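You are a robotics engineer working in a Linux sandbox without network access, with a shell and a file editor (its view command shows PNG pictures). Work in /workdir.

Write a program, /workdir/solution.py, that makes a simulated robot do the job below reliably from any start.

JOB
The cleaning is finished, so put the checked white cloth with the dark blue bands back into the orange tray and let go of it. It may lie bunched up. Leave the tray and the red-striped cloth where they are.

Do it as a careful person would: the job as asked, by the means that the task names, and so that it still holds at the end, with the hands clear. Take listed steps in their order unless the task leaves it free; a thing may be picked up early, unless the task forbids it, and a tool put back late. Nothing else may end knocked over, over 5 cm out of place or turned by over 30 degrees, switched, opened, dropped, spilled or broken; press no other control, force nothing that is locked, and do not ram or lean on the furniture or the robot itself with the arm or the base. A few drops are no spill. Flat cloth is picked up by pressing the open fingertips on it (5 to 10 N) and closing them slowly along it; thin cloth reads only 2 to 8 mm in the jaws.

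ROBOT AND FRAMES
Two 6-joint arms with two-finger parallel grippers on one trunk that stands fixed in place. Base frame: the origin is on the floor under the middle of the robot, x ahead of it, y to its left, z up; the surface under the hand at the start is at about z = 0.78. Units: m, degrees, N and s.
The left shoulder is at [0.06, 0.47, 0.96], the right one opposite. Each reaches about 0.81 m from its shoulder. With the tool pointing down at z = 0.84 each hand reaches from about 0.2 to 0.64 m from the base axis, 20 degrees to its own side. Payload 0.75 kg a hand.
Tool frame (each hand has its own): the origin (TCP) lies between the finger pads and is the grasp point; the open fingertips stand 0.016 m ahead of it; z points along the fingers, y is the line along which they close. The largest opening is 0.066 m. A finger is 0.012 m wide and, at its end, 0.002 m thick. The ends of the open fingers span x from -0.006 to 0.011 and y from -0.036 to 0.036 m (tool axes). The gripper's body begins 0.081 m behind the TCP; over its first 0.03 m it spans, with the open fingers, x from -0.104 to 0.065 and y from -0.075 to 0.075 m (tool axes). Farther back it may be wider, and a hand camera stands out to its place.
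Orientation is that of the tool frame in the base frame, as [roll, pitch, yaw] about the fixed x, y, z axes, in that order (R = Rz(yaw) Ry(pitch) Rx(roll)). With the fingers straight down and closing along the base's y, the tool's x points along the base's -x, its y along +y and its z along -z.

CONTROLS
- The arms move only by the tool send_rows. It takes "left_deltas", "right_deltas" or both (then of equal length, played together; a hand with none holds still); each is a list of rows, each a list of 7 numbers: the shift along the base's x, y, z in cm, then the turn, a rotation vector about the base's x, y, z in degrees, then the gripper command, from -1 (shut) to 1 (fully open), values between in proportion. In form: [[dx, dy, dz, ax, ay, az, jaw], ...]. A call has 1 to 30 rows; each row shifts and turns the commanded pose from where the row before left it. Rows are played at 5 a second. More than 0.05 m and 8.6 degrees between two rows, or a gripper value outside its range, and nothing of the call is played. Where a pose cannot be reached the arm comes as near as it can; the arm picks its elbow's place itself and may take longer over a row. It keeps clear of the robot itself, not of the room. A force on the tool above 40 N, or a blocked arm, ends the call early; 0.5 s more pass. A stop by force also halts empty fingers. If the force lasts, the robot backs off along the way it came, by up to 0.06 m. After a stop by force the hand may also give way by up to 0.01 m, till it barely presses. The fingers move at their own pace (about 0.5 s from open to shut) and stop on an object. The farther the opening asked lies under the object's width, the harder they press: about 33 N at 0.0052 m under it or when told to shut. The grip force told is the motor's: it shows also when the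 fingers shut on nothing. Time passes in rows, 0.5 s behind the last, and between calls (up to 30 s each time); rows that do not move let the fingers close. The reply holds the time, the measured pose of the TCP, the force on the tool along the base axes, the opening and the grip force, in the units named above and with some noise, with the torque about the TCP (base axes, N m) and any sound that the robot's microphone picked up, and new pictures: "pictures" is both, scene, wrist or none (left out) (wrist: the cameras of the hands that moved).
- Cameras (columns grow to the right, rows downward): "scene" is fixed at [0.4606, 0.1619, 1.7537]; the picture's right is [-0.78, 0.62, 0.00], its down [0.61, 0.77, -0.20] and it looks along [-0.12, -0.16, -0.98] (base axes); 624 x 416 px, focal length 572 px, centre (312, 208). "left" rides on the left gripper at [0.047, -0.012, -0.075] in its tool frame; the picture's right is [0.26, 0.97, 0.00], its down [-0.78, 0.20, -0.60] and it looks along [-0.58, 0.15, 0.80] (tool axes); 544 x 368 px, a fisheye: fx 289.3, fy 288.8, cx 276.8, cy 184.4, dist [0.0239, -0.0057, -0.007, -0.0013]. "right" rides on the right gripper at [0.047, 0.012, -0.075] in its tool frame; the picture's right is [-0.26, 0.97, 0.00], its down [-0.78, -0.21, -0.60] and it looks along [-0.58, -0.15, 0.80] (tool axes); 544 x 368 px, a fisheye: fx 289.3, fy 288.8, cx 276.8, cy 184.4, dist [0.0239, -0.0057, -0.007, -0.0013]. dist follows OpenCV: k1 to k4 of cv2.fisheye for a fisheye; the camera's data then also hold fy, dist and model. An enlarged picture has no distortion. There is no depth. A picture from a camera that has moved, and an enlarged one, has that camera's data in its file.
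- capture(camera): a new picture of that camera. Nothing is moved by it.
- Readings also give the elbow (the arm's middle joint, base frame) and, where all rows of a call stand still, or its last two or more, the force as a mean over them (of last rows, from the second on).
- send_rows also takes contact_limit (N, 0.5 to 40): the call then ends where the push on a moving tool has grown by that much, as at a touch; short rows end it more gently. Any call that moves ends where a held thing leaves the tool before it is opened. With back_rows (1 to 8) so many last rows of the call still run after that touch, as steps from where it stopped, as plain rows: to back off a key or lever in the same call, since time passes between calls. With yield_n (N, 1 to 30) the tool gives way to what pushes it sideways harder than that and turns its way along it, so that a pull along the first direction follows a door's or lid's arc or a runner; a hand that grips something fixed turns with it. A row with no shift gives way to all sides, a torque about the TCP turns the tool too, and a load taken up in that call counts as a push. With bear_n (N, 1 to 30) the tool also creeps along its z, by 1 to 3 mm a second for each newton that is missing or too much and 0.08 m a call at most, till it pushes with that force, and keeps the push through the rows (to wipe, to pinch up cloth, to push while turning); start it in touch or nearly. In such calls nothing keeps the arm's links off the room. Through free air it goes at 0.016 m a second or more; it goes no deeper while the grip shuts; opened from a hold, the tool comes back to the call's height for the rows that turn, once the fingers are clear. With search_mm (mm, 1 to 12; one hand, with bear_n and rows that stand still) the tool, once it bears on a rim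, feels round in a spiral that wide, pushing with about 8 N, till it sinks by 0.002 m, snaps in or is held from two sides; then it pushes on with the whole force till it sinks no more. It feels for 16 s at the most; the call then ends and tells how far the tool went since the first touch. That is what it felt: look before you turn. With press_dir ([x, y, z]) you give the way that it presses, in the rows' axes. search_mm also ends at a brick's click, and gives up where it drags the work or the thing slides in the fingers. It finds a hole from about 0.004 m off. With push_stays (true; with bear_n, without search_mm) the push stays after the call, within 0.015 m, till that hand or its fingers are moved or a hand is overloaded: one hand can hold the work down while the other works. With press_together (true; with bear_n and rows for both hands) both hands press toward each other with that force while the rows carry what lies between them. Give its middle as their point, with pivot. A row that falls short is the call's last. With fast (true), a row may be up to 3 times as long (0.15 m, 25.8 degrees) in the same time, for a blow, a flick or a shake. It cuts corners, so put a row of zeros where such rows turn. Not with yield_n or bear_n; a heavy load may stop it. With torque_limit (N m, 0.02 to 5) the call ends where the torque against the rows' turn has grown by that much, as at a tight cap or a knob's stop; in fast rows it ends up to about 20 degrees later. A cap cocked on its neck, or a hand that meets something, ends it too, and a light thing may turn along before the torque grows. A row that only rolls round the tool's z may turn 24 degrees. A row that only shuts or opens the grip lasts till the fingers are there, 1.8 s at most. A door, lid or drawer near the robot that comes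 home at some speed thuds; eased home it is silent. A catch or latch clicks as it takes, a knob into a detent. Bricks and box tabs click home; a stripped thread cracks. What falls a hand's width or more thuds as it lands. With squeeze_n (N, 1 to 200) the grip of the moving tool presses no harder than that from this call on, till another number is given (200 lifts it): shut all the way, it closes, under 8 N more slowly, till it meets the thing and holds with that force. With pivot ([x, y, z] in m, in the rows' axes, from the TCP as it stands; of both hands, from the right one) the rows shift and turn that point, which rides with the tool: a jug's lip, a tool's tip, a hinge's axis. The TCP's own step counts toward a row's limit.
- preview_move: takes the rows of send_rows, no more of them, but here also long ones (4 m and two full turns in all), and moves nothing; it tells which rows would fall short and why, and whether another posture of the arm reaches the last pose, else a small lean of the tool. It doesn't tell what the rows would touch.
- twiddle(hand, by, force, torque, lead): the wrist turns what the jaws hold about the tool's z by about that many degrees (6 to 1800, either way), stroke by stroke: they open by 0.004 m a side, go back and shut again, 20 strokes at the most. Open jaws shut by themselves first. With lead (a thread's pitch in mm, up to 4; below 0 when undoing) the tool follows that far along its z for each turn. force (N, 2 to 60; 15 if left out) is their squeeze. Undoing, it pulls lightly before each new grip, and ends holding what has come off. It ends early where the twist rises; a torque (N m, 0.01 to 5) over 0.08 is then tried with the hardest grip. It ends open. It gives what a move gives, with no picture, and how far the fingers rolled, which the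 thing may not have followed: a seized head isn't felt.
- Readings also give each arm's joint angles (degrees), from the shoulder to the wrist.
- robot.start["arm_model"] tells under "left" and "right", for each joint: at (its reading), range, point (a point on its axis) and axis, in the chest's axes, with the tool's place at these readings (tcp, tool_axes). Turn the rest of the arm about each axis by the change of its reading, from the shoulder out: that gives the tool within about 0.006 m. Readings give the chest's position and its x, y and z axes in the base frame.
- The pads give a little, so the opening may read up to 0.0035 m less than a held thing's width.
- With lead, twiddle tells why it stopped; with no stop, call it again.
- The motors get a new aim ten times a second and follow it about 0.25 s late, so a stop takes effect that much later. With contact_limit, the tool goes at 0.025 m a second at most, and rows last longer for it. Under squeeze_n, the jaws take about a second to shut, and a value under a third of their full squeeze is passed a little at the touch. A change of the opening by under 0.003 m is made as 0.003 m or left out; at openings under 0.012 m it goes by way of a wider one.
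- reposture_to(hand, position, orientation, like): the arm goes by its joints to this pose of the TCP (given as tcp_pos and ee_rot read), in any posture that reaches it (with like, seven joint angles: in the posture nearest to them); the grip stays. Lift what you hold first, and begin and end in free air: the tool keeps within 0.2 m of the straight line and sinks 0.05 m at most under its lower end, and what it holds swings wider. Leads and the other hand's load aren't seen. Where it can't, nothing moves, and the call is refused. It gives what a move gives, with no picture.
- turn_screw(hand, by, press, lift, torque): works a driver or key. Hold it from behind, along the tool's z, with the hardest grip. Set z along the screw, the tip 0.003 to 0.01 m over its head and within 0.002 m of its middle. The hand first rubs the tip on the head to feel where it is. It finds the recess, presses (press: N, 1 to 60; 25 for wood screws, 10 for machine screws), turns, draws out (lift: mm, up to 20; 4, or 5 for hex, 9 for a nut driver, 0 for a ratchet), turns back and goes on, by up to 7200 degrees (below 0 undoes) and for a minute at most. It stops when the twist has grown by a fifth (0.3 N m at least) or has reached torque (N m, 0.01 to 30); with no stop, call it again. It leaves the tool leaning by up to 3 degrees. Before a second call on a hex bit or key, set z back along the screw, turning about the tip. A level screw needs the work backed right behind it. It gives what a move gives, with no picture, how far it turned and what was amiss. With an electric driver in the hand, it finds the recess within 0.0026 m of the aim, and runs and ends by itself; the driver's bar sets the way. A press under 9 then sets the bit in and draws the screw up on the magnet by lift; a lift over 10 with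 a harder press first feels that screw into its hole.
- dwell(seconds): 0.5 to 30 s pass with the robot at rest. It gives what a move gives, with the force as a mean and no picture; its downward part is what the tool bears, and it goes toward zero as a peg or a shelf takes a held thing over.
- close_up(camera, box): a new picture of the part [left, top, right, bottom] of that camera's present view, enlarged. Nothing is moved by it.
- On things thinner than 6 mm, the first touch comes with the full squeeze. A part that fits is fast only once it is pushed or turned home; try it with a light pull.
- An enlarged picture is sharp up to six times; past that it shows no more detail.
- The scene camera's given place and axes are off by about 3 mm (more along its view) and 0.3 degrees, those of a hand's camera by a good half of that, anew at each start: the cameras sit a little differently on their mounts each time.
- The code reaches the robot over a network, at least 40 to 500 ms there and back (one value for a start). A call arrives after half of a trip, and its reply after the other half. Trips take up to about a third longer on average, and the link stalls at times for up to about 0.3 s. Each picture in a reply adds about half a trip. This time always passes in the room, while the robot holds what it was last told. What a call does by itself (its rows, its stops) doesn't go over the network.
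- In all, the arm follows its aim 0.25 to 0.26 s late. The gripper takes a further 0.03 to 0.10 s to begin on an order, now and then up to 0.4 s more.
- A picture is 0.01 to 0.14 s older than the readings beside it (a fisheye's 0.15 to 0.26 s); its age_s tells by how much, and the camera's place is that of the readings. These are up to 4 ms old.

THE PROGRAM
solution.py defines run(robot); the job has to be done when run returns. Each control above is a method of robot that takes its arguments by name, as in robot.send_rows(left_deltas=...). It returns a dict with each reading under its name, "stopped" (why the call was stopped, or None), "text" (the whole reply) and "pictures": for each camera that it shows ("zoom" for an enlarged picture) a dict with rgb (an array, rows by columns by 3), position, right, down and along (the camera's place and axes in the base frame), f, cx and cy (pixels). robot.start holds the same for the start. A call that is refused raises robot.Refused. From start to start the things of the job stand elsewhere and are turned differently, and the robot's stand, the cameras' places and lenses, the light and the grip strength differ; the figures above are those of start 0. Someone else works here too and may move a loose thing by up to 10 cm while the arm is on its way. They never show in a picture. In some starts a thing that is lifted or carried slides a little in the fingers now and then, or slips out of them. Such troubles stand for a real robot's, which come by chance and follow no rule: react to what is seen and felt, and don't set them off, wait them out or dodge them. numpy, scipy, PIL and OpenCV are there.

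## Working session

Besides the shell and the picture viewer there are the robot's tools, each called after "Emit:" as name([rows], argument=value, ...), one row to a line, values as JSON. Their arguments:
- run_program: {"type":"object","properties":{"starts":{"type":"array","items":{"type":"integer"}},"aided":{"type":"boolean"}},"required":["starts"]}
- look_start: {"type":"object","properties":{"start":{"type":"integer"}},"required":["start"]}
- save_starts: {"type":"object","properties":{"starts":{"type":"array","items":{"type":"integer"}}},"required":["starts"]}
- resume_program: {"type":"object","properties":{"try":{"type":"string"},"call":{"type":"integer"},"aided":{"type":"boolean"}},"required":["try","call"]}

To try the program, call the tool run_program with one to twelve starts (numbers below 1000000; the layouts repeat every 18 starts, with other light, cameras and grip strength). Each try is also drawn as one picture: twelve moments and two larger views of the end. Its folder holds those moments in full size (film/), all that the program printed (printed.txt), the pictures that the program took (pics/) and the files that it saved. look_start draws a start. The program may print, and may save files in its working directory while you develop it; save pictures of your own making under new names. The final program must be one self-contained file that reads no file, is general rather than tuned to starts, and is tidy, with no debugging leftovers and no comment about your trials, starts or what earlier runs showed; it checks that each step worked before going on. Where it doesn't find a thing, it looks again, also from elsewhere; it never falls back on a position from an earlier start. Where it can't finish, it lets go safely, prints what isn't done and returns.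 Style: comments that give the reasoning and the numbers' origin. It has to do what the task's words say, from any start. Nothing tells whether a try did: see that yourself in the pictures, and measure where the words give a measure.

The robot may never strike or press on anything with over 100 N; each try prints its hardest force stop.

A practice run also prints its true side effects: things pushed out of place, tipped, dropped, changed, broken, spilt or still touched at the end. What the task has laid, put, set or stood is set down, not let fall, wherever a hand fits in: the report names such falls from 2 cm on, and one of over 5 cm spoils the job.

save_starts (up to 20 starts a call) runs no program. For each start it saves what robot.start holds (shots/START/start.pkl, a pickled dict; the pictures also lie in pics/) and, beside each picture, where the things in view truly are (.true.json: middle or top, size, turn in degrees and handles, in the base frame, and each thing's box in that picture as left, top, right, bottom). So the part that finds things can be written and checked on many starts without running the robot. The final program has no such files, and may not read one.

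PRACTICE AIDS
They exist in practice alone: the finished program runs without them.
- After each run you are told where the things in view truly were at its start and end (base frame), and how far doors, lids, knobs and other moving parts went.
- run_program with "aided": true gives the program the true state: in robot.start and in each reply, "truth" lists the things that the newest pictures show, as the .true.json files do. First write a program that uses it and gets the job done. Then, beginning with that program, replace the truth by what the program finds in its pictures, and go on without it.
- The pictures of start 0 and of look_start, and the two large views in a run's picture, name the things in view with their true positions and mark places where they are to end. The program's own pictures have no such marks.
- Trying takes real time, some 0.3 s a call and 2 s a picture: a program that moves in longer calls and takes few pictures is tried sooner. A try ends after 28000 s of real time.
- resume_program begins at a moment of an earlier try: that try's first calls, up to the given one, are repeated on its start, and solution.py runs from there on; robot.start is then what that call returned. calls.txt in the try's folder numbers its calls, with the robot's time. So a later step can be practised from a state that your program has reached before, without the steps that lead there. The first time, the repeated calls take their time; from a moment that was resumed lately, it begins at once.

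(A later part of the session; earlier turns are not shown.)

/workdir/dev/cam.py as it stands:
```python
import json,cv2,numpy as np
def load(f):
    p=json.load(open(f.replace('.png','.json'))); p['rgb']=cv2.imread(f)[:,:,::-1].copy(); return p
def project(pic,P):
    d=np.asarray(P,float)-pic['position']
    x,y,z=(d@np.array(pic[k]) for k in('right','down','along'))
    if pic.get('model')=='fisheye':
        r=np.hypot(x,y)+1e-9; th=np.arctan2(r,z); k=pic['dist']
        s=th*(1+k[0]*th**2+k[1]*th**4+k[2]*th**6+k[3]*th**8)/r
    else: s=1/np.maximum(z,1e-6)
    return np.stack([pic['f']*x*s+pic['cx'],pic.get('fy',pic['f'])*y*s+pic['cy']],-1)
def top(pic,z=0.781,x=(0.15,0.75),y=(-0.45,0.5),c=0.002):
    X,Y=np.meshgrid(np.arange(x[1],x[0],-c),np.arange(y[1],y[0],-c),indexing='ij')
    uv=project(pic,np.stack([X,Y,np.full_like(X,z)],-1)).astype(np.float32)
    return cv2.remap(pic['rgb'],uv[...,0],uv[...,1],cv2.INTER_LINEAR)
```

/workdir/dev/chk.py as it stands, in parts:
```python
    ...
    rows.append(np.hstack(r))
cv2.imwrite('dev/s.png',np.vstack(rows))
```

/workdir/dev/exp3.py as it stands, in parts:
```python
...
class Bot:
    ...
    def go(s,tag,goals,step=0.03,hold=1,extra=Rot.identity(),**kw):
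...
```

```bash
cd /workdir; cat > dev/vis.py <<'E'
import cv2
import numpy as np
COUNTER_Z=0.78; RIM_Z=0.838
CELL = 0.002
GRID = np.stack(np.meshgrid(np.arange(0.10, 0.76, CELL), np.arange(-0.60, 0.60, CELL), indexing="ij"), axis=-1)

def disc(d):
    n = int(round(d / CELL)) | 1
    return cv2.getStructuringElement(cv2.MORPH_ELLIPSE, (n, n))
def morph(mask, op, d):
    return cv2.morphologyEx(mask.astype(np.uint8), op, disc(d)) > 0
def project(pic, points):
    ray = points - np.asarray(pic["position"])
    x, y, z = (ray @ np.asarray(pic[axis]) for axis in ("right", "down", "along"))
    if pic.get("model") == "fisheye":
        r = np.hypot(x, y) + 1e-9
        angle = np.arctan2(r, z)
        scale = angle * np.polyval([*pic["dist"][::-1], 1], np.minimum(angle, 1.3) ** 2) / r
    else:
        scale = 1 / np.maximum(z, 1e-3)
    return pic["cx"] + pic["f"] * x * scale, pic["cy"] + pic.get("fy", pic["f"]) * y * scale
def balanced(pic):
    rgb = pic["rgb"].astype(np.float32)
    high, low = rgb.max(axis=2), rgb.min(axis=2)
    grey = rgb[(low > 0.75 * high) & (high > 40) & (high < 240)]
    return rgb / np.median(grey / grey[:, 1:2], axis=0) if len(grey) > 500 else rgb
def top_view(pic, height):
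    u, v = project(pic, np.dstack([GRID, np.full(GRID.shape[:2], height)]))
    rows, cols = pic["rgb"].shape[:2]
    seen = (u >= 0) & (u <= cols - 1) & (v >= 0) & (v <= rows - 1)
    view = cv2.remap(balanced(pic), u.astype(np.float32), v.astype(np.float32), cv2.INTER_LINEAR, borderMode=cv2.BORDER_REPLICATE)
    return cv2.GaussianBlur(view, (0, 0), 0.7) * seen[..., None], seen
def pieces(mask):
    n, labels = cv2.connectedComponents(mask.astype(np.uint8))
    return [labels == k for k in range(1, n)]
def area(mask): return np.count_nonzero(mask) * CELL ** 2

def cloth_cells(view, dbg=None):
    r, g, b = view.transpose(2, 0, 1)
    navy = (b > 1.25 * g) & (b - g > 6) & (r > 0.8 * g) & (r < 1.15 * g) & (g < 90)
    white = (g > 55) & (r < 1.2 * g) & (r > 0.85 * g) & (b > 0.88 * g) & (b < 1.25 * g)
    stripes = (r > 1.5 * g) & (r - g > 18) & (b > 0.78 * g)
    ripple = np.abs(g - cv2.GaussianBlur(g, (0, 0), 0.005 / CELL))
    tex = cv2.medianBlur(np.clip(ripple*4, 0, 255).astype(np.uint8), 11)/4
    mask = (white & (tex > 3.5)) | navy
    if dbg is not None: dbg.update(navy=navy, white=white, stripes=stripes, tex=tex)
    return mask
E
cat > dev/t1.py <<'E'
import sys; sys.path.insert(0,'dev')
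from cam import load
from vis import *
import glob
fs=['runs/004_start7/pics/001_scene.png','runs/004_start9/pics/001_scene.png','runs/004_start1/pics/001_scene.png']+[sorted(glob.glob('runs/003_start15/pics/*scene.png'))[k] for k in(11,-1)]
rows=[]
for f in fs:
    p=load(f); v,seen=top_view(p,0.785); d={}; m=cloth_cells(v,d)
    a=np.clip(v,0,255).astype(np.uint8)
    b=np.zeros_like(a); b[d['white']]=(110,110,110); b[m]=255; b[d['navy']]=(60,60,255); b[d['stripes']]=(255,0,0)
    c=np.repeat(np.clip(d['tex']*20,0,255).astype(np.uint8)[...,None],3,2)
    rows.append(np.hstack([k[::-1,::-1][30:-20,30:-30] for k in(a,b,c)]))
cv2.imwrite('dev/s.png',np.vstack(rows)[:,:,::-1])
E
python3 dev/t1.py
```

```text
(no output)
```

View /workdir/dev/s.png

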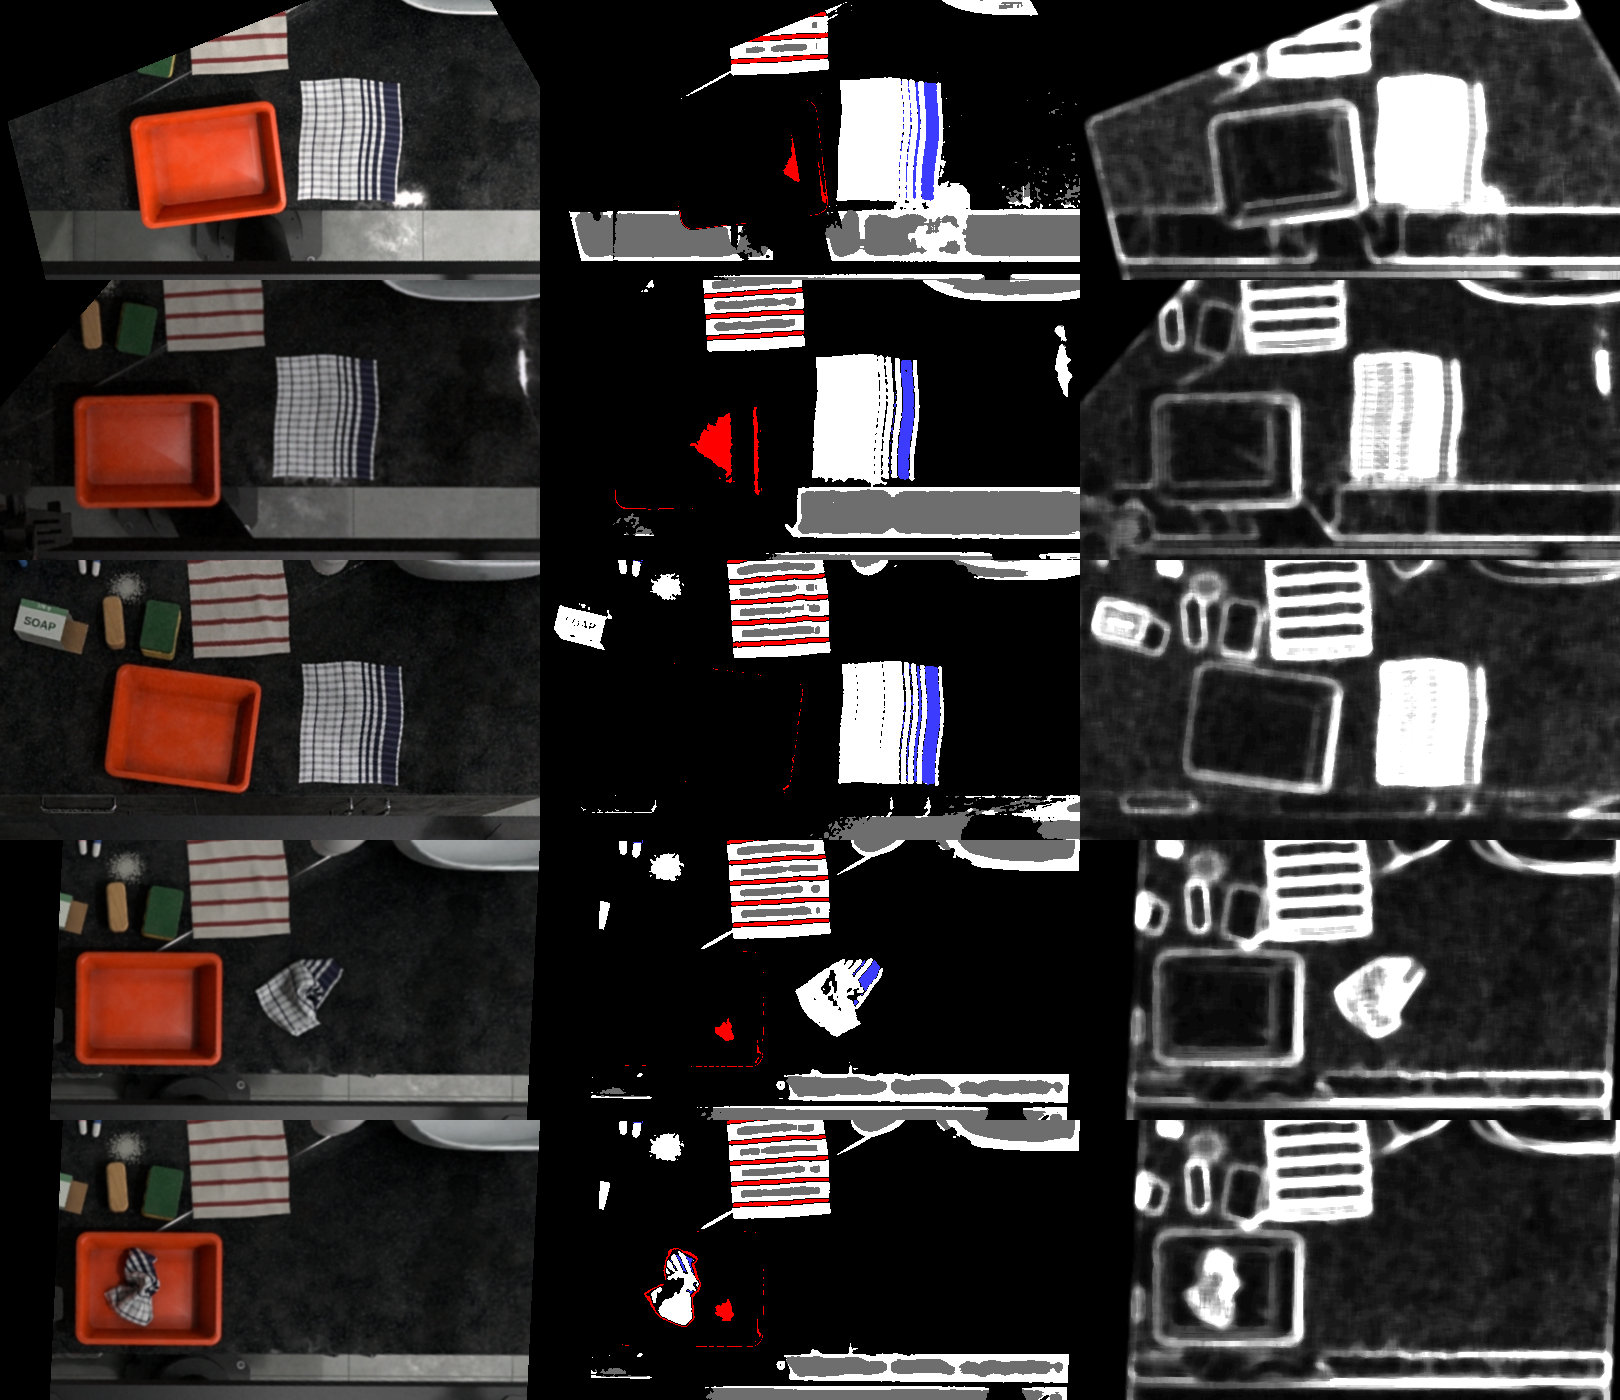

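```bash
cd /workdir; cat >> dev/vis.py <<'E'

def cloth_cells(view, dbg=None):
    r, g, b = view.transpose(2, 0, 1)
    navy = (b > 1.25 * g) & (b - g > 6) & (r > 0.8 * g) & (r < 1.2 * g) & (g < 90)
    ground = cv2.morphologyEx(g, cv2.MORPH_CLOSE, disc(0.014))
    lines = (ground > 65) & (g < 0.9 * ground) & (r < 1.2 * g) & (r > 0.8*g) & (b > 0.97 * g) & (b > 0.93*r)
    dens = cv2.blur((lines | navy).astype(np.float32), (11, 11))
    mask = morph(morph(dens > 0.22, cv2.MORPH_CLOSE, 0.012), cv2.MORPH_OPEN, 0.03)
    if dbg is not None: dbg.update(navy=navy, lines=lines, dens=dens)
    return mask
E
cat > dev/t1.py <<'E'
import sys; sys.path.insert(0,'dev')
from cam import load
from vis import *
import glob
fs=['runs/004_start7/pics/001_scene.png','runs/004_start9/pics/001_scene.png','runs/004_start1/pics/001_scene.png']+[sorted(glob.glob('runs/003_start15/pics/*scene.png'))[k] for k in(11,-1)]+['runs/004_start1/pics/002_right.png','shots/29/pics/000_scene.png','shots/27/pics/000_scene.png','shots/33/pics/000_scene.png',sorted(glob.glob('runs/003_start9/pics/*scene.png'))[-1]]
rows=[]
for f in fs:
    p=load(f); v,seen=top_view(p,0.785); d={}; m=cloth_cells(v,d)
    a=np.clip(v,0,255).astype(np.uint8)
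    b=np.zeros_like(a); b[m]=(0,110,0); b[d['lines']]=255; b[d['navy']]=(60,60,255)
    rows.append(np.hstack([k[::-1,::-1][30:-20,60:-90] for k in(a,b)]))
    print(f,[(round(area(k)*1e4),round(area(k&d['navy'])*1e4,1)) for k in pieces(m)])
im=np.hstack([np.vstack(rows[:5]),np.vstack(rows[5:])])[:,:,::-1]
cv2.imwrite('dev/s.png',cv2.resize(im,None,fx=0.85,fy=0.85,interpolation=cv2.INTER_AREA))
E
python3 dev/t1.py
```

```text
runs/004_start7/pics/001_scene.png [(499, np.float64(77.6))]
runs/004_start9/pics/001_scene.png [(479, np.float64(55.2))]
runs/004_start1/pics/001_scene.png [(481, np.float64(78.4))]
runs/003_start15/pics/016_scene.png [(9, np.float64(0.0)), (119, np.float64(13.7))]
runs/003_start15/pics/029_scene.png [(23, np.float64(0.0)), (18, np.float64(3.2))]
runs/004_start1/pics/002_right.png [(343, np.float64(45.1)), (6, np.float64(3.8))]
shots/29/pics/000_scene.png [(7, np.float64(0.0)), (432, np.float64(50.1))]
shots/27/pics/000_scene.png [(340, np.float64(39.7))]
shots/33/pics/000_scene.png [(312, np.float64(63.6))]
runs/003_start9/pics/025_scene.png [(39, np.float64(4.2))]
```

View /workdir/dev/s.png

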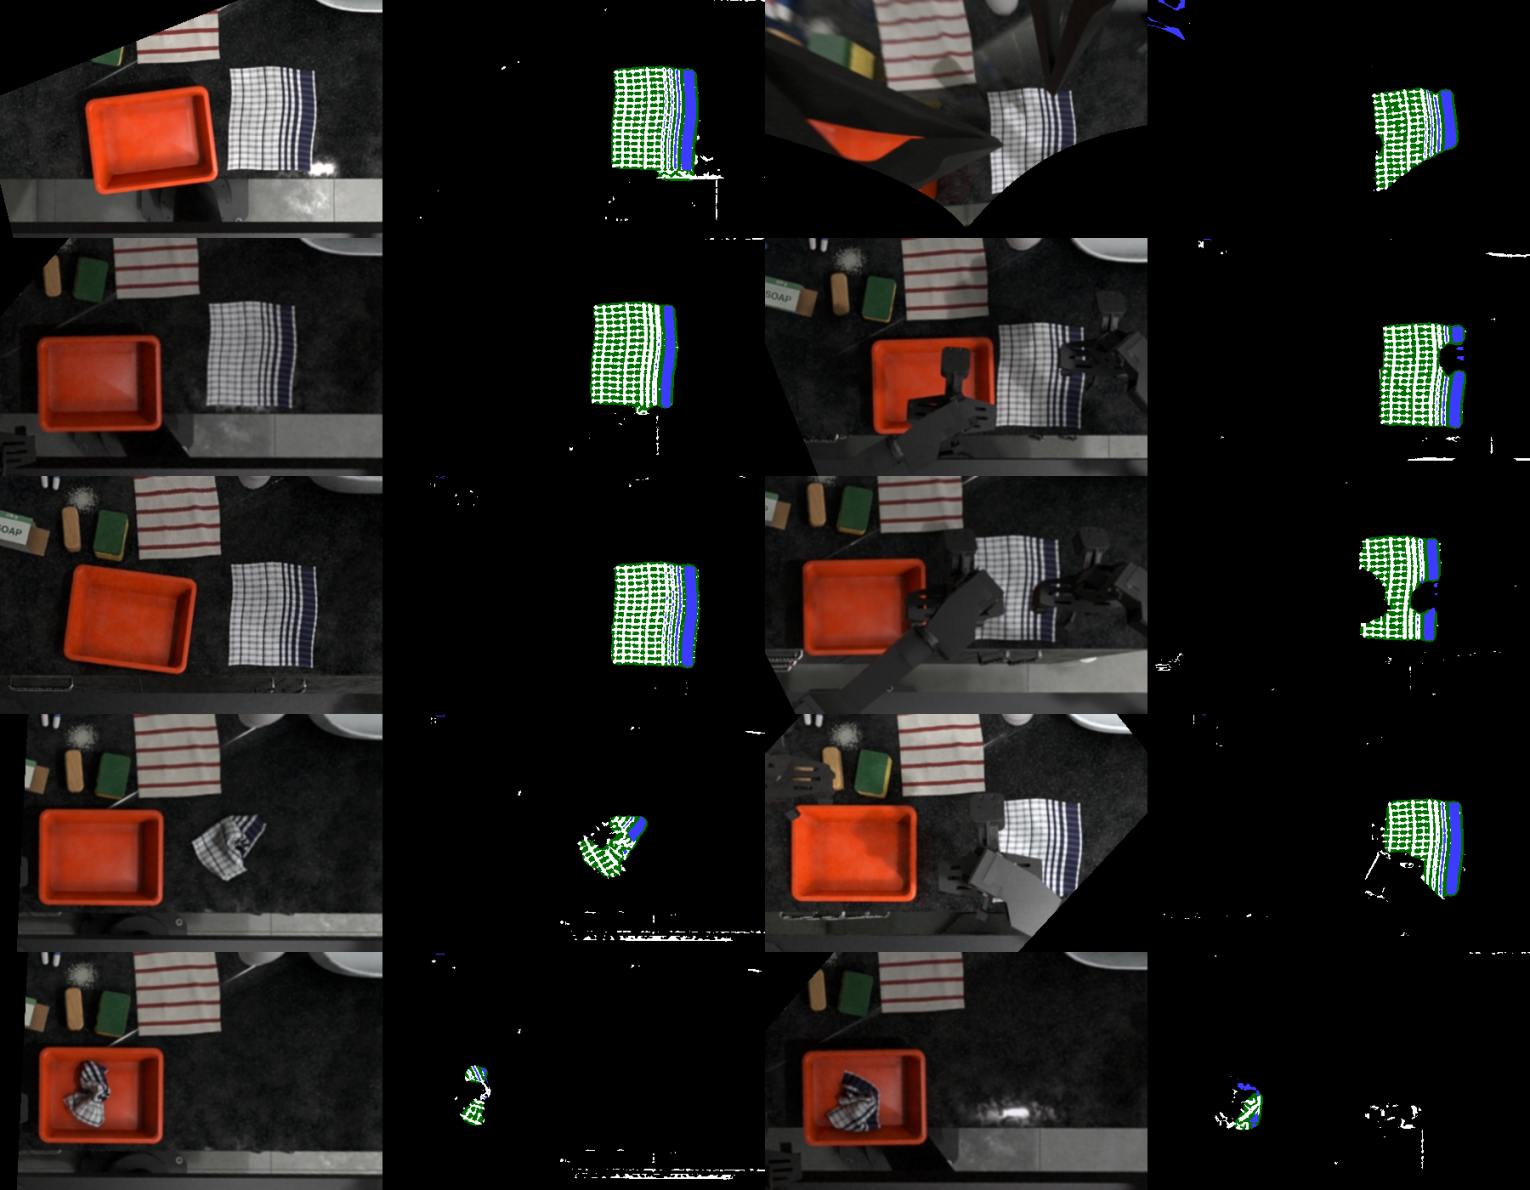

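```bash
cd /workdir; cat > dev/core.py <<'E'
"""Put the checked cloth back into the orange tray.

Each round: clear the view, find tray and cloth, pinch the cloth, carry it,
set it down and look at the result. The shoulders are far apart, so at times
no hand reaches both things. Then one hand sets the cloth down beside the tray
and the next round gives it to the other. A missed pinch, a slip, a thing that
was moved or cloth left over the rim also just lead to another round.
"""
import cv2
import numpy as np
from scipy.spatial.transform import Rotation

SIDE = {"left": 1, "right": -1}
OPEN, SHUT = 1.0, -1.0
ROUNDS = 10

# The things (m). The tray's figures are its outer size at the rim, and how
# far its sloping walls reach in from there.
COUNTER_Z = 0.78
TRAY_SIZE = np.array([0.276, 0.213])
TRAY_WALL = 0.026
RIM_Z = COUNTER_Z + 0.058
CLOTH_AREA = 0.24 * 0.20

# Heights of the TCP (m).
TOUCH_Z = COUNTER_Z + 0.018   # fingertips (0.016 ahead of the TCP) on the cloth
LOW_Z = COUNTER_Z + 0.05      # a pinch starts here; a heap is let go here
HOVER_Z = COUNTER_Z + 0.15    # well above the tray and any heap
CARRY_Z = RIM_Z + 0.23        # held near its middle the cloth hangs 0.16 to 0.20
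HIGH_CARRY_Z = RIM_Z + 0.31   # its whole diagonal

# In front of each shoulder and over the counter: out of the scene camera's way.
PARK = {hand: np.array([0.36, 0.50 * side, CARRY_Z]) for hand, side in SIDE.items()}
# From this height a hand camera sees a strip of counter about 0.2 m deep clear
# of its fingers, so two places a hand cover all that the arms can reach.
LOOKOUTS = {hand: [np.array([x, 0.18 * side, 1.10]) for x in (0.30, 0.42)]
            for hand, side in SIDE.items()}

# Greatest leans of the tool from upright (degrees). Flat cloth needs both
# fingertips pressed evenly on it, a heap forgives more, and letting go only
# needs the gripper's body to stay over the rim.
LEAN_FLAT, LEAN_HEAP, LEAN_RELEASE = 8, 25, 48
PRESS_N = 7           # the middle of the 5 to 10 N that picks up flat cloth
FOLD_WIDTH = 0.001    # a fold reads about 0.002 m in the jaws, empty jaws 0


class Trouble(Exception):
    """This round can't go on; the text says why."""


# ------------------------------------------------------------------ seeing

CELL = 0.002  # m, about one pixel of the scene camera
GRID = np.stack(np.meshgrid(np.arange(0.10, 0.72, CELL), np.arange(-0.56, 0.56, CELL),
                            indexing="ij"), axis=-1)
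VIEW_Z = COUNTER_Z + 0.01  # between flat cloth and the flanks of a heap


def disc(diameter):
    n = round(diameter / CELL) | 1
    return cv2.getStructuringElement(cv2.MORPH_ELLIPSE, (n, n))


def morph(mask, operation, diameter):
    return cv2.morphologyEx(mask.astype(np.uint8), operation, disc(diameter)) > 0


def pieces(mask):
    count, labels = cv2.connectedComponents(mask.astype(np.uint8))
    return (labels == k for k in range(1, count))


def area(mask):
    return np.count_nonzero(mask) * CELL ** 2


def filled(mask):
    """The mask together with all that it encloses."""
    outlines, _ = cv2.findContours(mask.astype(np.uint8), cv2.RETR_EXTERNAL, cv2.CHAIN_APPROX_SIMPLE)
    return cv2.drawContours(np.zeros(mask.shape, np.uint8), outlines, -1, 1, cv2.FILLED) > 0


def project(picture, points):
    """Pixel columns and rows of points given in the base frame."""
    rays = points - np.asarray(picture["position"])
    x, y, z = (rays @ np.asarray(picture[axis]) for axis in ("right", "down", "along"))
    if picture.get("model") == "fisheye":
        radius = np.hypot(x, y) + 1e-9
        angle = np.arctan2(radius, z)
        # The polynomial holds out to the picture's corners (1.2 rad) only.
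        bend = np.polyval([*picture["dist"][::-1], 1], np.minimum(angle, 1.2) ** 2)
        scale = angle * bend / radius
    else:
        scale = 1 / np.maximum(z, 1e-3)
    return (picture["cx"] + picture["f"] * x * scale,
            picture["cy"] + picture.get("fy", picture["f"]) * y * scale)


def sample(picture, points):
    """White-balanced colours at an array of points, and which are in view."""
    rgb = picture["rgb"].astype(np.float32)
    high, low = rgb.max(axis=2), rgb.min(axis=2)
    grey = rgb[(low > 0.75 * high) & (high > 40) & (high < 240)]
    if len(grey) > 500:  # counter, floor and robot are grey: their tint is the camera's
        rgb /= np.median(grey / grey[:, 1:2], axis=0)
    u, v = (a.astype(np.float32) for a in project(picture, points))
    seen = (u >= 0) & (u <= rgb.shape[1] - 1) & (v >= 0) & (v <= rgb.shape[0] - 1)
    colours = cv2.remap(rgb, u, v, cv2.INTER_LINEAR, borderMode=cv2.BORDER_REPLICATE)
    return cv2.GaussianBlur(colours, (0, 0), 0.7), seen


def is_navy(r, g, b):
    """The bands have red : green : blue = 1 : 1 : 1.5; other blue things have less red."""
    return (b > 1.25 * g) & (b - g > 6) & (r > 0.8 * g) & (r < 1.2 * g) & (g < 90)


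class View:
    """A picture redrawn on GRID as if seen from straight above."""

    def __init__(self, picture):
        colours, self.seen = sample(picture, np.dstack([GRID, np.full(GRID.shape[:2], VIEW_Z)]))
        r, g, b = colours.transpose(2, 0, 1)

        # The tray is 3.3 : 1 : 0.4. Red stripes have as much blue as green, wood
        # and card far less red, and the tray's reflections are dark.
        self.reddish = self.seen & (r > 1.6 * g)
        self.orange = morph(self.seen & (r > 2 * g) & (b < 0.7 * g) & (r > 70), cv2.MORPH_OPEN, 0.006)
        # Where each cell's line of sight passes the height of the rim.
        eye = np.asarray(picture["position"])
        self.at_rim = eye[:2] + (GRID - eye[:2]) * (eye[2] - RIM_Z) / (eye[2] - VIEW_Z)

        # Checks and bands are grey or blue lines under 14 mm wide on a bright
        # ground. They fill over a third of the cloth; the red-striped cloth,
        # floor, basin and glare show next to none.
        ground = cv2.morphologyEx(g, cv2.MORPH_CLOSE, disc(0.014))
        lines = (ground > 65) & (g < 0.9 * ground) & (r > 0.8 * g) & (b > 0.97 * g) & (b > 0.93 * r)
        self.navy = self.seen & is_navy(r, g, b)
        self.marks = self.seen & lines | self.navy
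        dense = cv2.blur(self.marks.astype(np.float32), (11, 11)) > 0.22
        self.pattern = morph(filled(morph(dense, cv2.MORPH_CLOSE, 0.012)), cv2.MORPH_OPEN, 0.03)

    def rim_points(self):
        """The tray's cells at rim height, without small orange things elsewhere."""
        parts = sorted((self.at_rim[p] for p in pieces(self.orange) if area(p) > 15e-4), key=len)
        near = [p for p in parts if np.linalg.norm(p.mean(0) - parts[-1].mean(0)) < TRAY_SIZE[0]]
        return np.concatenate(near) if near else np.empty((0, 2))

    def cloth_cells(self, tray):
        """In the tray's shade the checks fade, but there the cloth is what isn't orange."""
        cells = self.pattern.copy()
        other = self.seen & ~self.reddish & (tray.beyond(self.at_rim) < -0.008)
        for piece in pieces(morph(other, cv2.MORPH_OPEN, 0.01)):
            if area(piece & self.marks) > 2e-4:
                cells |= piece
        return cells

    def encloses(self, cells):
        """Whether unbroken orange runs all round these cells: nothing lies over the rim."""
        return area(cells & filled(self.reddish)) > 0.95 * area(cells)


class Tray:
    """The rectangle of the rim."""

    def __init__(self, points):
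        centre, size, angle = cv2.minAreaRect(points.astype(np.float32))
        angle = np.radians(angle + (90 if size[0] < size[1] else 0))
        self.centre = np.array(centre)
        self.axes = np.array([[np.cos(angle), np.sin(angle)], [-np.sin(angle), np.cos(angle)]])
        # Too small means partly hidden. Views from the hands are off by up to
        # 0.02 m, so several together may make it a little too large.
        excess = np.sort(size)[::-1] - TRAY_SIZE
        self.whole = bool(np.all((excess > -0.015) & (excess < 0.04)))

    def beyond(self, xy):
        """How far points lie outside the rim's outer edge (below 0: inside)."""
        return (np.abs((xy - self.centre) @ self.axes.T) - TRAY_SIZE / 2).max(axis=-1)

    def agrees_with(self, points):
        """False if orange shows where this tray is not: it has been moved."""
        return area(self.beyond(points) > 0.012) < 8e-4


class Cloth:
    """The largest patch of the cloth's pattern in one or more views."""

    def __init__(self, views, tray):
        cells = np.any([view.cloth_cells(tray) for view in views], axis=0)
        navy = np.any([view.navy for view in views], axis=0)
        seen = np.any([view.seen for view in views], axis=0)
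        # Even tightly bunched it covers some 80 cm2; print on a label covers 20.
        patches = [p for p in pieces(morph(cells, cv2.MORPH_CLOSE, 0.02))
                   if area(p) > (30e-4 if area(p & navy) > 1e-4 else 55e-4)]
        self.found = bool(patches)
        if self.found:
            self.cells = max(patches, key=area)
            self.centre = GRID[self.cells].mean(axis=0)
            self.flat = area(self.cells) > 0.7 * CLOTH_AREA
            self.whole = (area(self.cells) > 0.85 * CLOTH_AREA
                          or seen[morph(self.cells, cv2.MORPH_DILATE, 0.02)].all())
            self.in_tray = any(view.encloses(self.cells) for view in views)

    def agrees_with(self, view, margin):
        """False if the pattern shows up to 0.1 m farther out than the margin allows."""
        gap = cv2.distanceTransform((~self.cells).astype(np.uint8), cv2.DIST_L2, 3) * CELL
        return area(view.pattern & (gap > margin) & (gap < margin + 0.1)) < 15e-4


# ---------------------------------------------------------------- planning

DOWN = Rotation.from_euler("xyz", [180, 0, 180], degrees=True)
LEANS = np.radians(np.arange(0, 75.1, 0.25))

# Points on the open gripper, in tool axes, from its data: the fingers widen from
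# their tips to the body, and the camera's housing stands out before the body.
GRIPPER = np.array(
    [[x * (0.011 + 0.02 * s), y * (0.036 + 0.039 * s), 0.016 - 0.097 * s]
     for s in np.linspace(0, 1, 7) for x in (-1, 1) for y in np.linspace(-1, 1, 5)]
    + [[x, y, -0.081] for x in (-0.104, -0.07, 0.05, 0.065) for y in np.linspace(-0.075, 0.075, 7)]
    + [[0.065, y, -0.065] for y in (-0.03, 0, 0.03)])


def at(xy, z):
    return np.array([xy[0], xy[1], z])


def clears(position, rotation, tray):
    """Whether the open gripper stays 0.015 m off the tray's walls."""
    points = position + rotation.apply(GRIPPER)
    beyond = tray.beyond(points[:, :2])
    return not np.any((points[:, 2] < RIM_Z + 0.015) & (beyond < 0.015) & (beyond > -TRAY_WALL - 0.015))


class Arm:
    """How one arm has to hold its tool to reach a place."""

    def __init__(self, start, hand):
        model = start["arm_model"][hand]
        shoulder, elbow, wrist = (np.array(model["point"][k]) for k in (1, 3, 5))
        self.shoulder = np.array(start["chest position"]) + shoulder @ np.array(start["chest axes"])
        self.tool_length = np.linalg.norm(model["tcp"] - wrist)
        # Nearer to full stretch, the joints' friction reads like a collision.
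        self.reach = 0.94 * (np.linalg.norm(elbow - shoulder) + np.linalg.norm(wrist - elbow))

    def bearing(self, position):
        return np.degrees(np.arctan2(*(position - self.shoulder)[1::-1]))

    def lean(self, position, spin=0):
        """The least outward lean (degrees) that brings the wrist within reach."""
        heading = np.radians(self.bearing(position) + spin)
        fingers = np.stack([np.cos(heading) * np.sin(LEANS), np.sin(heading) * np.sin(LEANS),
                            -np.cos(LEANS)], axis=1)
        stretch = np.linalg.norm(position - self.tool_length * fingers - self.shoulder, axis=1)
        within = stretch <= self.reach
        return np.degrees(LEANS[within.argmax() if within.any() else -1])

    def rotation(self, position, spin=0):
        """The tool leans about its closing line, so that both fingertips stay level.

        With no spin that line is square to the arm, whose sag then can't tip it.
        """
        angles = [self.bearing(position) + spin, -self.lean(position, spin)]
        return Rotation.from_euler("ZY", angles, degrees=True) * DOWN

    def release_place(self, xy, tray):
        """The lowest place over xy at which to let go, or None if out of reach."""
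        for z in np.arange(LOW_Z, LOW_Z + 0.045, 0.005):
            place = at(xy, z)
            if self.lean(place) <= LEAN_RELEASE and clears(place, self.rotation(place), tray):
                return place
        return None


def plan_pinch(arms, cloth, tray):
    """The hand, spot and spin of a pinch near the cloth's middle and clear of the tray."""
    depth = cv2.distanceTransform(cloth.cells.astype(np.uint8), cv2.DIST_L2, 3) * CELL
    spots = GRID[::4, ::4][depth[::4, ::4] >= min(0.03, 0.4 * depth.max())]
    offsets = np.linalg.norm(spots - cloth.centre, axis=1)
    best, least = None, np.inf
    for hand, arm in arms.items():
        # Costs are in metres off the middle, where the cloth hangs shortest:
        # to spare it a second pick-up is worth 0.04 m, 45 degrees of spin 0.01 m.
        relay = 0.04 * (arm.release_place(tray.centre, tray) is None)
        for k in np.argsort(offsets):
            place = at(spots[k], TOUCH_Z)
            for spin in (0, 30, -30, 60, -60, 90):
                cost = offsets[k] + relay + abs(spin) * 0.01 / 45
                if (cost < least and arm.lean(place, spin) <= (LEAN_FLAT if cloth.flat else LEAN_HEAP)
                        and clears(place, arm.rotation(place, spin), tray)):
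                    best, least = (hand, spots[k], spin), cost
    if best is None:
        raise Trouble("no hand can pinch the cloth where it lies")
    return best


def plan_release(arm, source, tray):
    """The middle of the tray or, failing that, a place for the other hand to take over.

    That place is on the line back to where the cloth lay, so on the counter,
    with room for a heap (0.08 m in radius) and a hand beside the tray.
    """
    line = np.linspace(tray.centre, source, 60)
    for xy in [tray.centre, *line[tray.beyond(line) > 0.11], source]:
        place = arm.release_place(xy, tray)
        if place is not None:
            return place
    return at(source, LOW_Z)


# ------------------------------------------------------------------ acting

class Job:
    def __init__(self, robot):
        self.robot = robot
        self.reading = robot.start
        self.arms = {hand: Arm(robot.start, hand) for hand in SIDE}
        self.jaw = dict.fromkeys(SIDE, OPEN)
        self.roll = dict.fromkeys(SIDE, 0.0)  # degrees, levels the fingertips
        self.tray = None
        self.source = None  # where the held cloth was picked up

    def position(self, hand):
        return np.array(self.reading[hand + "_tcp_pos"])

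    def rotation(self, hand):
        return Rotation.from_euler("xyz", self.reading[hand + "_ee_rot"], degrees=True)

    def width(self, hand):
        return self.reading[hand + "_grip_width"]

    def picture(self, camera):
        return self.robot.capture(camera=camera)["pictures"][camera]

    def send(self, hand, rows, **options):
        self.reading = self.robot.send_rows(**{hand + "_deltas": np.array(rows, float).tolist()}, **options)
        return self.reading["stopped"]

    def grip(self, hand, values, **options):
        self.jaw[hand] = values[-1]
        return self.send(hand, [[0] * 6 + [value] for value in values], **options)

    def aim(self, hand, position, spin):
        return self.arms[hand].rotation(position, spin) * Rotation.from_euler("x", self.roll[hand], degrees=True)

    def line_rows(self, hand, goal, spin, step):
        """Rows along a straight line, with the tool leaning as each point needs."""
        start = self.position(hand)
        twist = (self.rotation(hand) * self.aim(hand, start, spin).inv()).as_rotvec()
        count = int(np.linalg.norm(goal - start) / step) + 1
        while True:
            points = np.linspace(start, goal, count + 1)
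            poses = Rotation.concatenate([Rotation.from_rotvec(twist * rest) * self.aim(hand, point, spin)
                                          for point, rest in zip(points, np.linspace(1, 0, count + 1))])
            turns = (poses[1:] * poses[:-1].inv()).as_rotvec(degrees=True)
            if np.linalg.norm(turns, axis=1).max() < 8 or count > 80:  # a row may turn 8.6 degrees
                rows = np.c_[100 * np.diff(points, axis=0), turns, np.full(count, self.jaw[hand])]
                return [*rows, [0] * 6 + [self.jaw[hand]]]
            count += 1 + count // 8

    def move(self, hand, goal, spin=0, within=0.03, level=np.inf):
        """Go to the goal, to within so many metres and degrees of level fingertips.

        The soft joints stop short, so what is left is sent again.
        """
        step = 0.02 if self.jaw[hand] == SHUT else 0.035  # slowly, lest the cloth swing
        stops = 0
        for _ in range(4):
            rows = self.line_rows(hand, goal, spin, step)
            stopped = None
            while rows and not stopped:
                stopped, rows = self.send(hand, rows[:30]), rows[30:]
            if self.jaw[hand] == SHUT:
                self.check_hold(hand)
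            stops += bool(stopped)
            if stops > 1:
                raise Trouble(f"the {hand} arm was stopped ({stopped})")
            closing = self.rotation(hand).apply([0, 1, 0]) - self.aim(hand, goal, spin).apply([0, 1, 0])
            miss = np.linalg.norm(goal - self.position(hand))
            if not stopped and miss < within and np.degrees(abs(closing[2])) < level:
                return
        if miss > 0.03:
            raise Trouble(f"the {hand} hand fell {miss:.2f} m short")

    def park(self):
        for hand in SIDE:
            here = self.position(hand)
            if here[2] < HOVER_Z:
                self.move(hand, at(here, HOVER_Z + 0.03), self.spin_now(hand))
            if np.linalg.norm(here - PARK[hand]) > 0.03:
                self.move(hand, PARK[hand])

    def spin_now(self, hand):
        x, y, _ = self.rotation(hand).apply([0, 1, 0])
        return (np.degrees(np.arctan2(-x, y)) - self.arms[hand].bearing(self.position(hand)) + 180) % 360 - 180

    def pictures(self):
        """The scene camera's view with the arms aside, then views from the free hands."""
        self.park()
        yield self.picture("scene")
        for hand, arm in self.arms.items():
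            if self.jaw[hand] == OPEN:
                for place in LOOKOUTS[hand]:
                    self.move(hand, place, spin=-arm.bearing(place))
                    yield self.picture(hand)
                self.park()

    def survey(self, cloth_too=True):
        """Find the tray, and the cloth, looking from more places till they are seen whole."""
        views, points, tray, cloth = [], np.empty((0, 2)), None, None
        for picture in self.pictures():
            views.append(View(picture))
            if tray is None:
                points = np.concatenate([points, views[-1].rim_points()])
                if len(points) and Tray(points).whole:
                    tray = Tray(points)
                elif len(points) and self.tray and self.tray.agrees_with(points):
                    tray = self.tray  # partly covered, but still where it was seen whole
                else:
                    continue
            if cloth_too:
                cloth = Cloth(views, tray)
            if not cloth_too or cloth.found and cloth.whole:
                break
        self.park()
        if tray is None:
            raise Trouble("the orange tray isn't to be seen")
        self.tray = tray
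        if cloth_too and not cloth.found:
            raise Trouble("the checked cloth isn't to be seen")
        return cloth

    def tray_stayed(self):
        return self.tray.agrees_with(View(self.picture("scene")).rim_points())

    def check_hold(self, hand):
        """A last corner can read as empty jaws, so look before opening them up here."""
        if self.width(hand) >= FOLD_WIDTH:
            return
        # The 0.03 m of cloth that would hang right under the fingertips.
        tips = self.position(hand) + self.rotation(hand).apply([0, 0, 0.016])
        across, drop = np.meshgrid(np.linspace(-0.01, 0.01, 9), np.linspace(0.01, 0.04, 13))
        patch = tips + across[..., None] * self.rotation(hand).apply([0, 1, 0]) - drop[..., None] * [0, 0, 1]
        colours, seen = sample(self.picture(hand), patch)
        r, g, b = colours[seen].T
        if np.count_nonzero(is_navy(r, g, b) | (g > 60) & (r < 1.3 * g)) < 0.3 * seen.sum():
            self.grip(hand, [OPEN])
            raise Trouble("the cloth slipped out of the fingers")

    def pinch(self, hand, spot, spin, cloth):
        """Press the open fingertips on the cloth and close them; true if they hold a fold."""
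        self.move(hand, at(spot, HOVER_Z), spin, within=0.015)
        scene = View(self.picture("scene"))
        # The hand camera's place is less sure, and from so near a heap looks wider.
        if not (cloth.agrees_with(scene, 0.02) and self.tray.agrees_with(scene.rim_points())
                and cloth.agrees_with(View(self.picture(hand)), 0.03 if cloth.flat else 0.06)):
            raise Trouble("the cloth or the tray has been moved")
        # Half a degree is 0.6 mm between the fingertips. With much more, one
        # of them drags the cloth along and no fold rises.
        self.move(hand, at(spot, LOW_Z), spin, within=0.008, level=0.4)
        press = {"bear_n": PRESS_N, "press_dir": [0, 0, -1]}
        for _ in range(2):  # it creeps 0.016 m a second: 0.04 m in 13 rows
            stopped = self.grip(hand, [OPEN] * 13, **press)
            height = self.position(hand)[2] - TOUCH_Z
            if stopped or height < 0.01:
                break
        if stopped or not -0.015 < height < 0.025:
            raise Trouble("the fingertips found no firm ground under the cloth")
        self.grip(hand, [*np.linspace(OPEN, SHUT, 11)[1:], SHUT], **press)
        for _ in range(5):  # the jaws take a while to squeeze a thick fold tight
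            before = self.width(hand), self.reading[hand + "_grip_force"]
            self.grip(hand, [SHUT] * 3)
            if before[0] - self.width(hand) < 0.0003 and self.reading[hand + "_grip_force"] > 10:
                break
        if self.width(hand) < FOLD_WIDTH:
            self.grip(hand, [OPEN])
            return False
        self.source = spot
        return True

    def set_down(self, hand, place):
        """Lower the cloth till it lies as a heap under the fingers, then let go."""
        self.move(hand, place, within=0.008)
        self.grip(hand, [-0.5, 0, OPEN])

    def carry(self, hand, spin, height):
        """Take the pinched cloth to the tray or toward it; true if it went into the tray."""
        self.move(hand, at(self.source, height), spin, within=0.02)
        for _ in range(3):
            if self.tray_stayed():
                place = plan_release(self.arms[hand], self.source, self.tray)
                self.move(hand, at(place, height), within=0.015)
                if self.tray_stayed():
                    self.move(hand, at(place, HOVER_Z))
                    if self.tray_stayed():
                        self.set_down(hand, place)
                        return self.tray.beyond(place[:2]) < 0
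                    self.move(hand, at(place, height))
            print("The tray has been moved; finding it again.")
            self.survey(cloth_too=False)
        raise Trouble("the tray doesn't stay in one place")

    def free_hands(self):
        """After trouble, put the cloth back where it was taken rather than let it fall."""
        for hand in SIDE:
            if self.jaw[hand] == SHUT:
                try:
                    self.move(hand, at(self.source, max(self.position(hand)[2], CARRY_Z)))
                    self.set_down(hand, at(self.source, LOW_Z))
                except (Trouble, self.robot.Refused) as trouble:
                    print(f"While putting the cloth back: {trouble}.")
                    self.grip(hand, [OPEN])

    def work(self):
        """Go round till the cloth is seen to lie in the tray; true if it does."""
        height, missed, delivered = CARRY_Z, None, False
        for rounds_left in range(ROUNDS, -1, -1):
            try:
                cloth = self.survey()
                if cloth.in_tray or not rounds_left:
                    return cloth.in_tray
                if delivered:
                    print("The cloth lies over the rim; lifting it higher this time.")
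                    height = HIGH_CARRY_Z
                if missed:
                    # A cloth that slid along the closing line was dragged by
                    # the lower fingertip: roll the tool to raise that one.
                    hand, closing, centre = missed
                    slid = (cloth.centre - centre) @ closing
                    self.roll[hand] += 1.5 * np.sign(slid) * (0.012 < abs(slid) < 0.045)
                missed, delivered = None, False
                hand, spot, spin = plan_pinch(self.arms, cloth, self.tray)
                if self.pinch(hand, spot, spin, cloth):
                    delivered = self.carry(hand, spin, height)
                else:
                    print("The pinch caught no fold.")
                    missed = hand, self.rotation(hand).apply([0, 1, 0])[:2], cloth.centre
            except (Trouble, self.robot.Refused) as trouble:
                print(f"Round broken off: {trouble}.")
                self.free_hands()
        return False


def run(robot):
    job = Job(robot)
    if job.work():
        print("Done: the checked cloth lies in the orange tray and the hands are clear.")
        return
    try:
        job.park()
    except (Trouble, robot.Refused) as trouble:
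        print(f"The hands are not clear: {trouble}.")
    print("Not done: the checked cloth does not lie wholly in the orange tray.")
E
cat > dev/wrap.py <<'E'


# ---- development wrapper
_core_run = run
class _Log:
    def __init__(s, r):
        s.r = r; s.start = r.start; s.Refused = r.Refused; s.f = open('log.txt', 'w'); s.n = 0
    def __getattr__(s, name):
        def call(**kw):
            import sys
            fr = sys._getframe(1); who = []
            while fr and len(who) < 4:
                who.append(fr.f_code.co_name); fr = fr.f_back
            L = getattr(s.r, name)(**kw); s.n += 1
            line = f"{s.n} {'<'.join(w for w in who if w not in ('send','call'))}"
            if name == 'send_rows':
                for h in SIDE:
                    if h + '_deltas' in kw:
                        line += f" t={L['t']:.0f} {h[0]} n={len(kw[h+'_deltas'])} p={L[h+'_tcp_pos']} r={L[h+'_ee_rot']} F={np.round(L[h+'_wrist_force']).astype(int).tolist()} w={L[h+'_grip_width']} g={L[h+'_grip_force']}"
                if L['stopped']: line += f" STOP {L['stopped']}"
                ex = [l for l in L['text'].split('\n') if not l.startswith(('left_', 'right_', 't:', 'chest', 'left joints allow', 'right joints allow'))]
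                if ex: line += f" {ex}"
            else:
                line += f" {kw}"
            for t in L.get('truth', []):
                if t['name'] == 'checked cloth': line += f" | cloth {t['centre']} top {t['top_z']}"
                if t['name'] == 'orange tray': line += f" | tray {t['centre'][:2]} {t['yaw']}"
            s.f.write(line + '\n'); s.f.flush()
            return L
        return call
def run(robot):
    _core_run(_Log(robot))
E
cat > dev/t2.py <<'E'
import sys,glob,json,pickle,time; sys.path.insert(0,'dev')
from cam import load
from core import *
for f in sorted(glob.glob('runs/00[234]*/pics/001_scene.png'))+[sorted(glob.glob(d+'/pics/*scene.png'))[-1] for d in sorted(glob.glob('runs/00[23]*'))]+[sorted(glob.glob('runs/003_start15/pics/*scene.png'))[11]]:
    s=int(f.split('start')[1].split('/')[0])
    T={t['name']:t for c in('scene','right','left') for t in json.load(open(f'shots/{s}/pics/000_{c}.true.json'))['things']}
    st=pickle.load(open(f'shots/{s}/start.pkl','rb')); arms={h:Arm(st,h) for h in SIDE}
    t0=time.time(); v=View(load(f)); pts=v.rim_points(); tr=Tray(pts); c=Cloth([v],tr); t1=time.time()
    h,spot,spin=plan_pinch(arms,c,tr); pl=plan_release(arms[h],spot,tr)
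    print(f[5:16],'tray err',np.round((tr.centre-T['orange tray']['centre'][:2])*1000),np.round(cv2.minAreaRect(pts.astype(np.float32))[1],3),tr.whole,'cloth',np.round(c.centre,3),round(area(c.cells)*1e4),c.flat,c.whole,c.in_tray,h,np.round(spot,3),spin,np.round(pl,3),round(arms[h].lean(pl)),round(arms[h].lean(at(pl,CARRY_Z))),'%.2f %.2f'%(t1-t0,time.time()-t1))
E
python3 dev/t2.py
```

```text
002_start2/ tray err [-6.  0.] [0.275 0.216] True cloth [ 0.362 -0.167] 500 True True False right [ 0.364 -0.168] 0 [0.311 0.111 0.83 ] 20 40 0.09 0.08
003_start15 tray err [-0. -3.] [0.276 0.214] True cloth [ 0.371 -0.16 ] 463 True True False right [ 0.372 -0.16 ] 0 [ 0.368 -0.001  0.83 ] 0 22 0.07 0.08
003_start16 tray err [-3.  4.] [0.217 0.279] True cloth [ 0.37  -0.107] 472 True True False right [ 0.372 -0.104] 0 [ 0.362 -0.003  0.83 ] 0 20 0.06 0.04
003_start9/ tray err [3. 3.] [0.271 0.215] True cloth [ 0.424 -0.111] 476 True True False right [ 0.428 -0.112] 0 [0.41  0.007 0.83 ] 8 29 0.06 0.08
004_start1/ tray err [ 0. -4.] [0.276 0.215] True cloth [ 0.371 -0.162] 475 True True False right [ 0.372 -0.16 ] 0 [0.342 0.169 0.835] 41 59 0.06 0.08
004_start10 tray err [-2. -8.] [0.279 0.217] True cloth [ 0.367 -0.166] 448 True True False right [ 0.364 -0.168] 0 [0.338 0.109 0.83 ] 22 42 0.06 0.08
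004_start16 tray err [-3.  4.] [0.217 0.279] True cloth [ 0.37  -0.107] 472 True True False right [ 0.372 -0.104] 0 [ 0.362 -0.003  0.83 ] 0 20 0.06 0.04
004_start3/ tray err [-8.  2.] [0.28  0.217] True cloth [ 0.367 -0.16 ] 475 True True False right [ 0.364 -0.16 ] 0 [0.34  0.142 0.83 ] 32 51 0.06 0.08
004_start7/ tray err [-4.  0.] [0.216 0.278] True cloth [ 0.414 -0.163] 494 True True False right [ 0.412 -0.16 ] 0 [0.38  0.118 0.835] 31 50 0.06 0.09
004_start9/ tray err [3. 3.] [0.271 0.215] True cloth [ 0.424 -0.111] 476 True True False right [ 0.428 -0.112] 0 [0.41  0.007 0.83 ] 8 29 0.06 0.08
002_start2/ tray err [-6.  0.] [0.275 0.216] True cloth [0.311 0.108] 147 False True True left [0.308 0.112] 30 [0.311 0.111 0.83 ] 0 0 0.06 0.00
003_start15 tray err [-0. -3.] [0.276 0.214] True cloth [0.359 0.267] 95 False True True left [0.356 0.264] 0 [0.361 0.248 0.83 ] 0 0 0.06 0.00
003_start16 tray err [-3.  4.] [0.217 0.279] True cloth [0.346 0.271] 116 False True True left [0.348 0.272] 30 [0.336 0.247 0.83 ] 0 0 0.06 0.00
003_start9/ tray err [3. 3.] [0.271 0.215] True cloth [0.338 0.262] 115 False True True left [0.34  0.264] 30 [0.372 0.257 0.83 ] 0 0 0.06 0.00
003_start15 tray err [-0. -3.] [0.276 0.214] True cloth [ 0.389 -0.065] 119 False True False left [ 0.388 -0.064] 0 [0.361 0.248 0.83 ] 0 0 0.06 0.00
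```

```bash
cd /workdir; cat dev/core.py dev/wrap.py > solution.py
```

```text
(no output)
```

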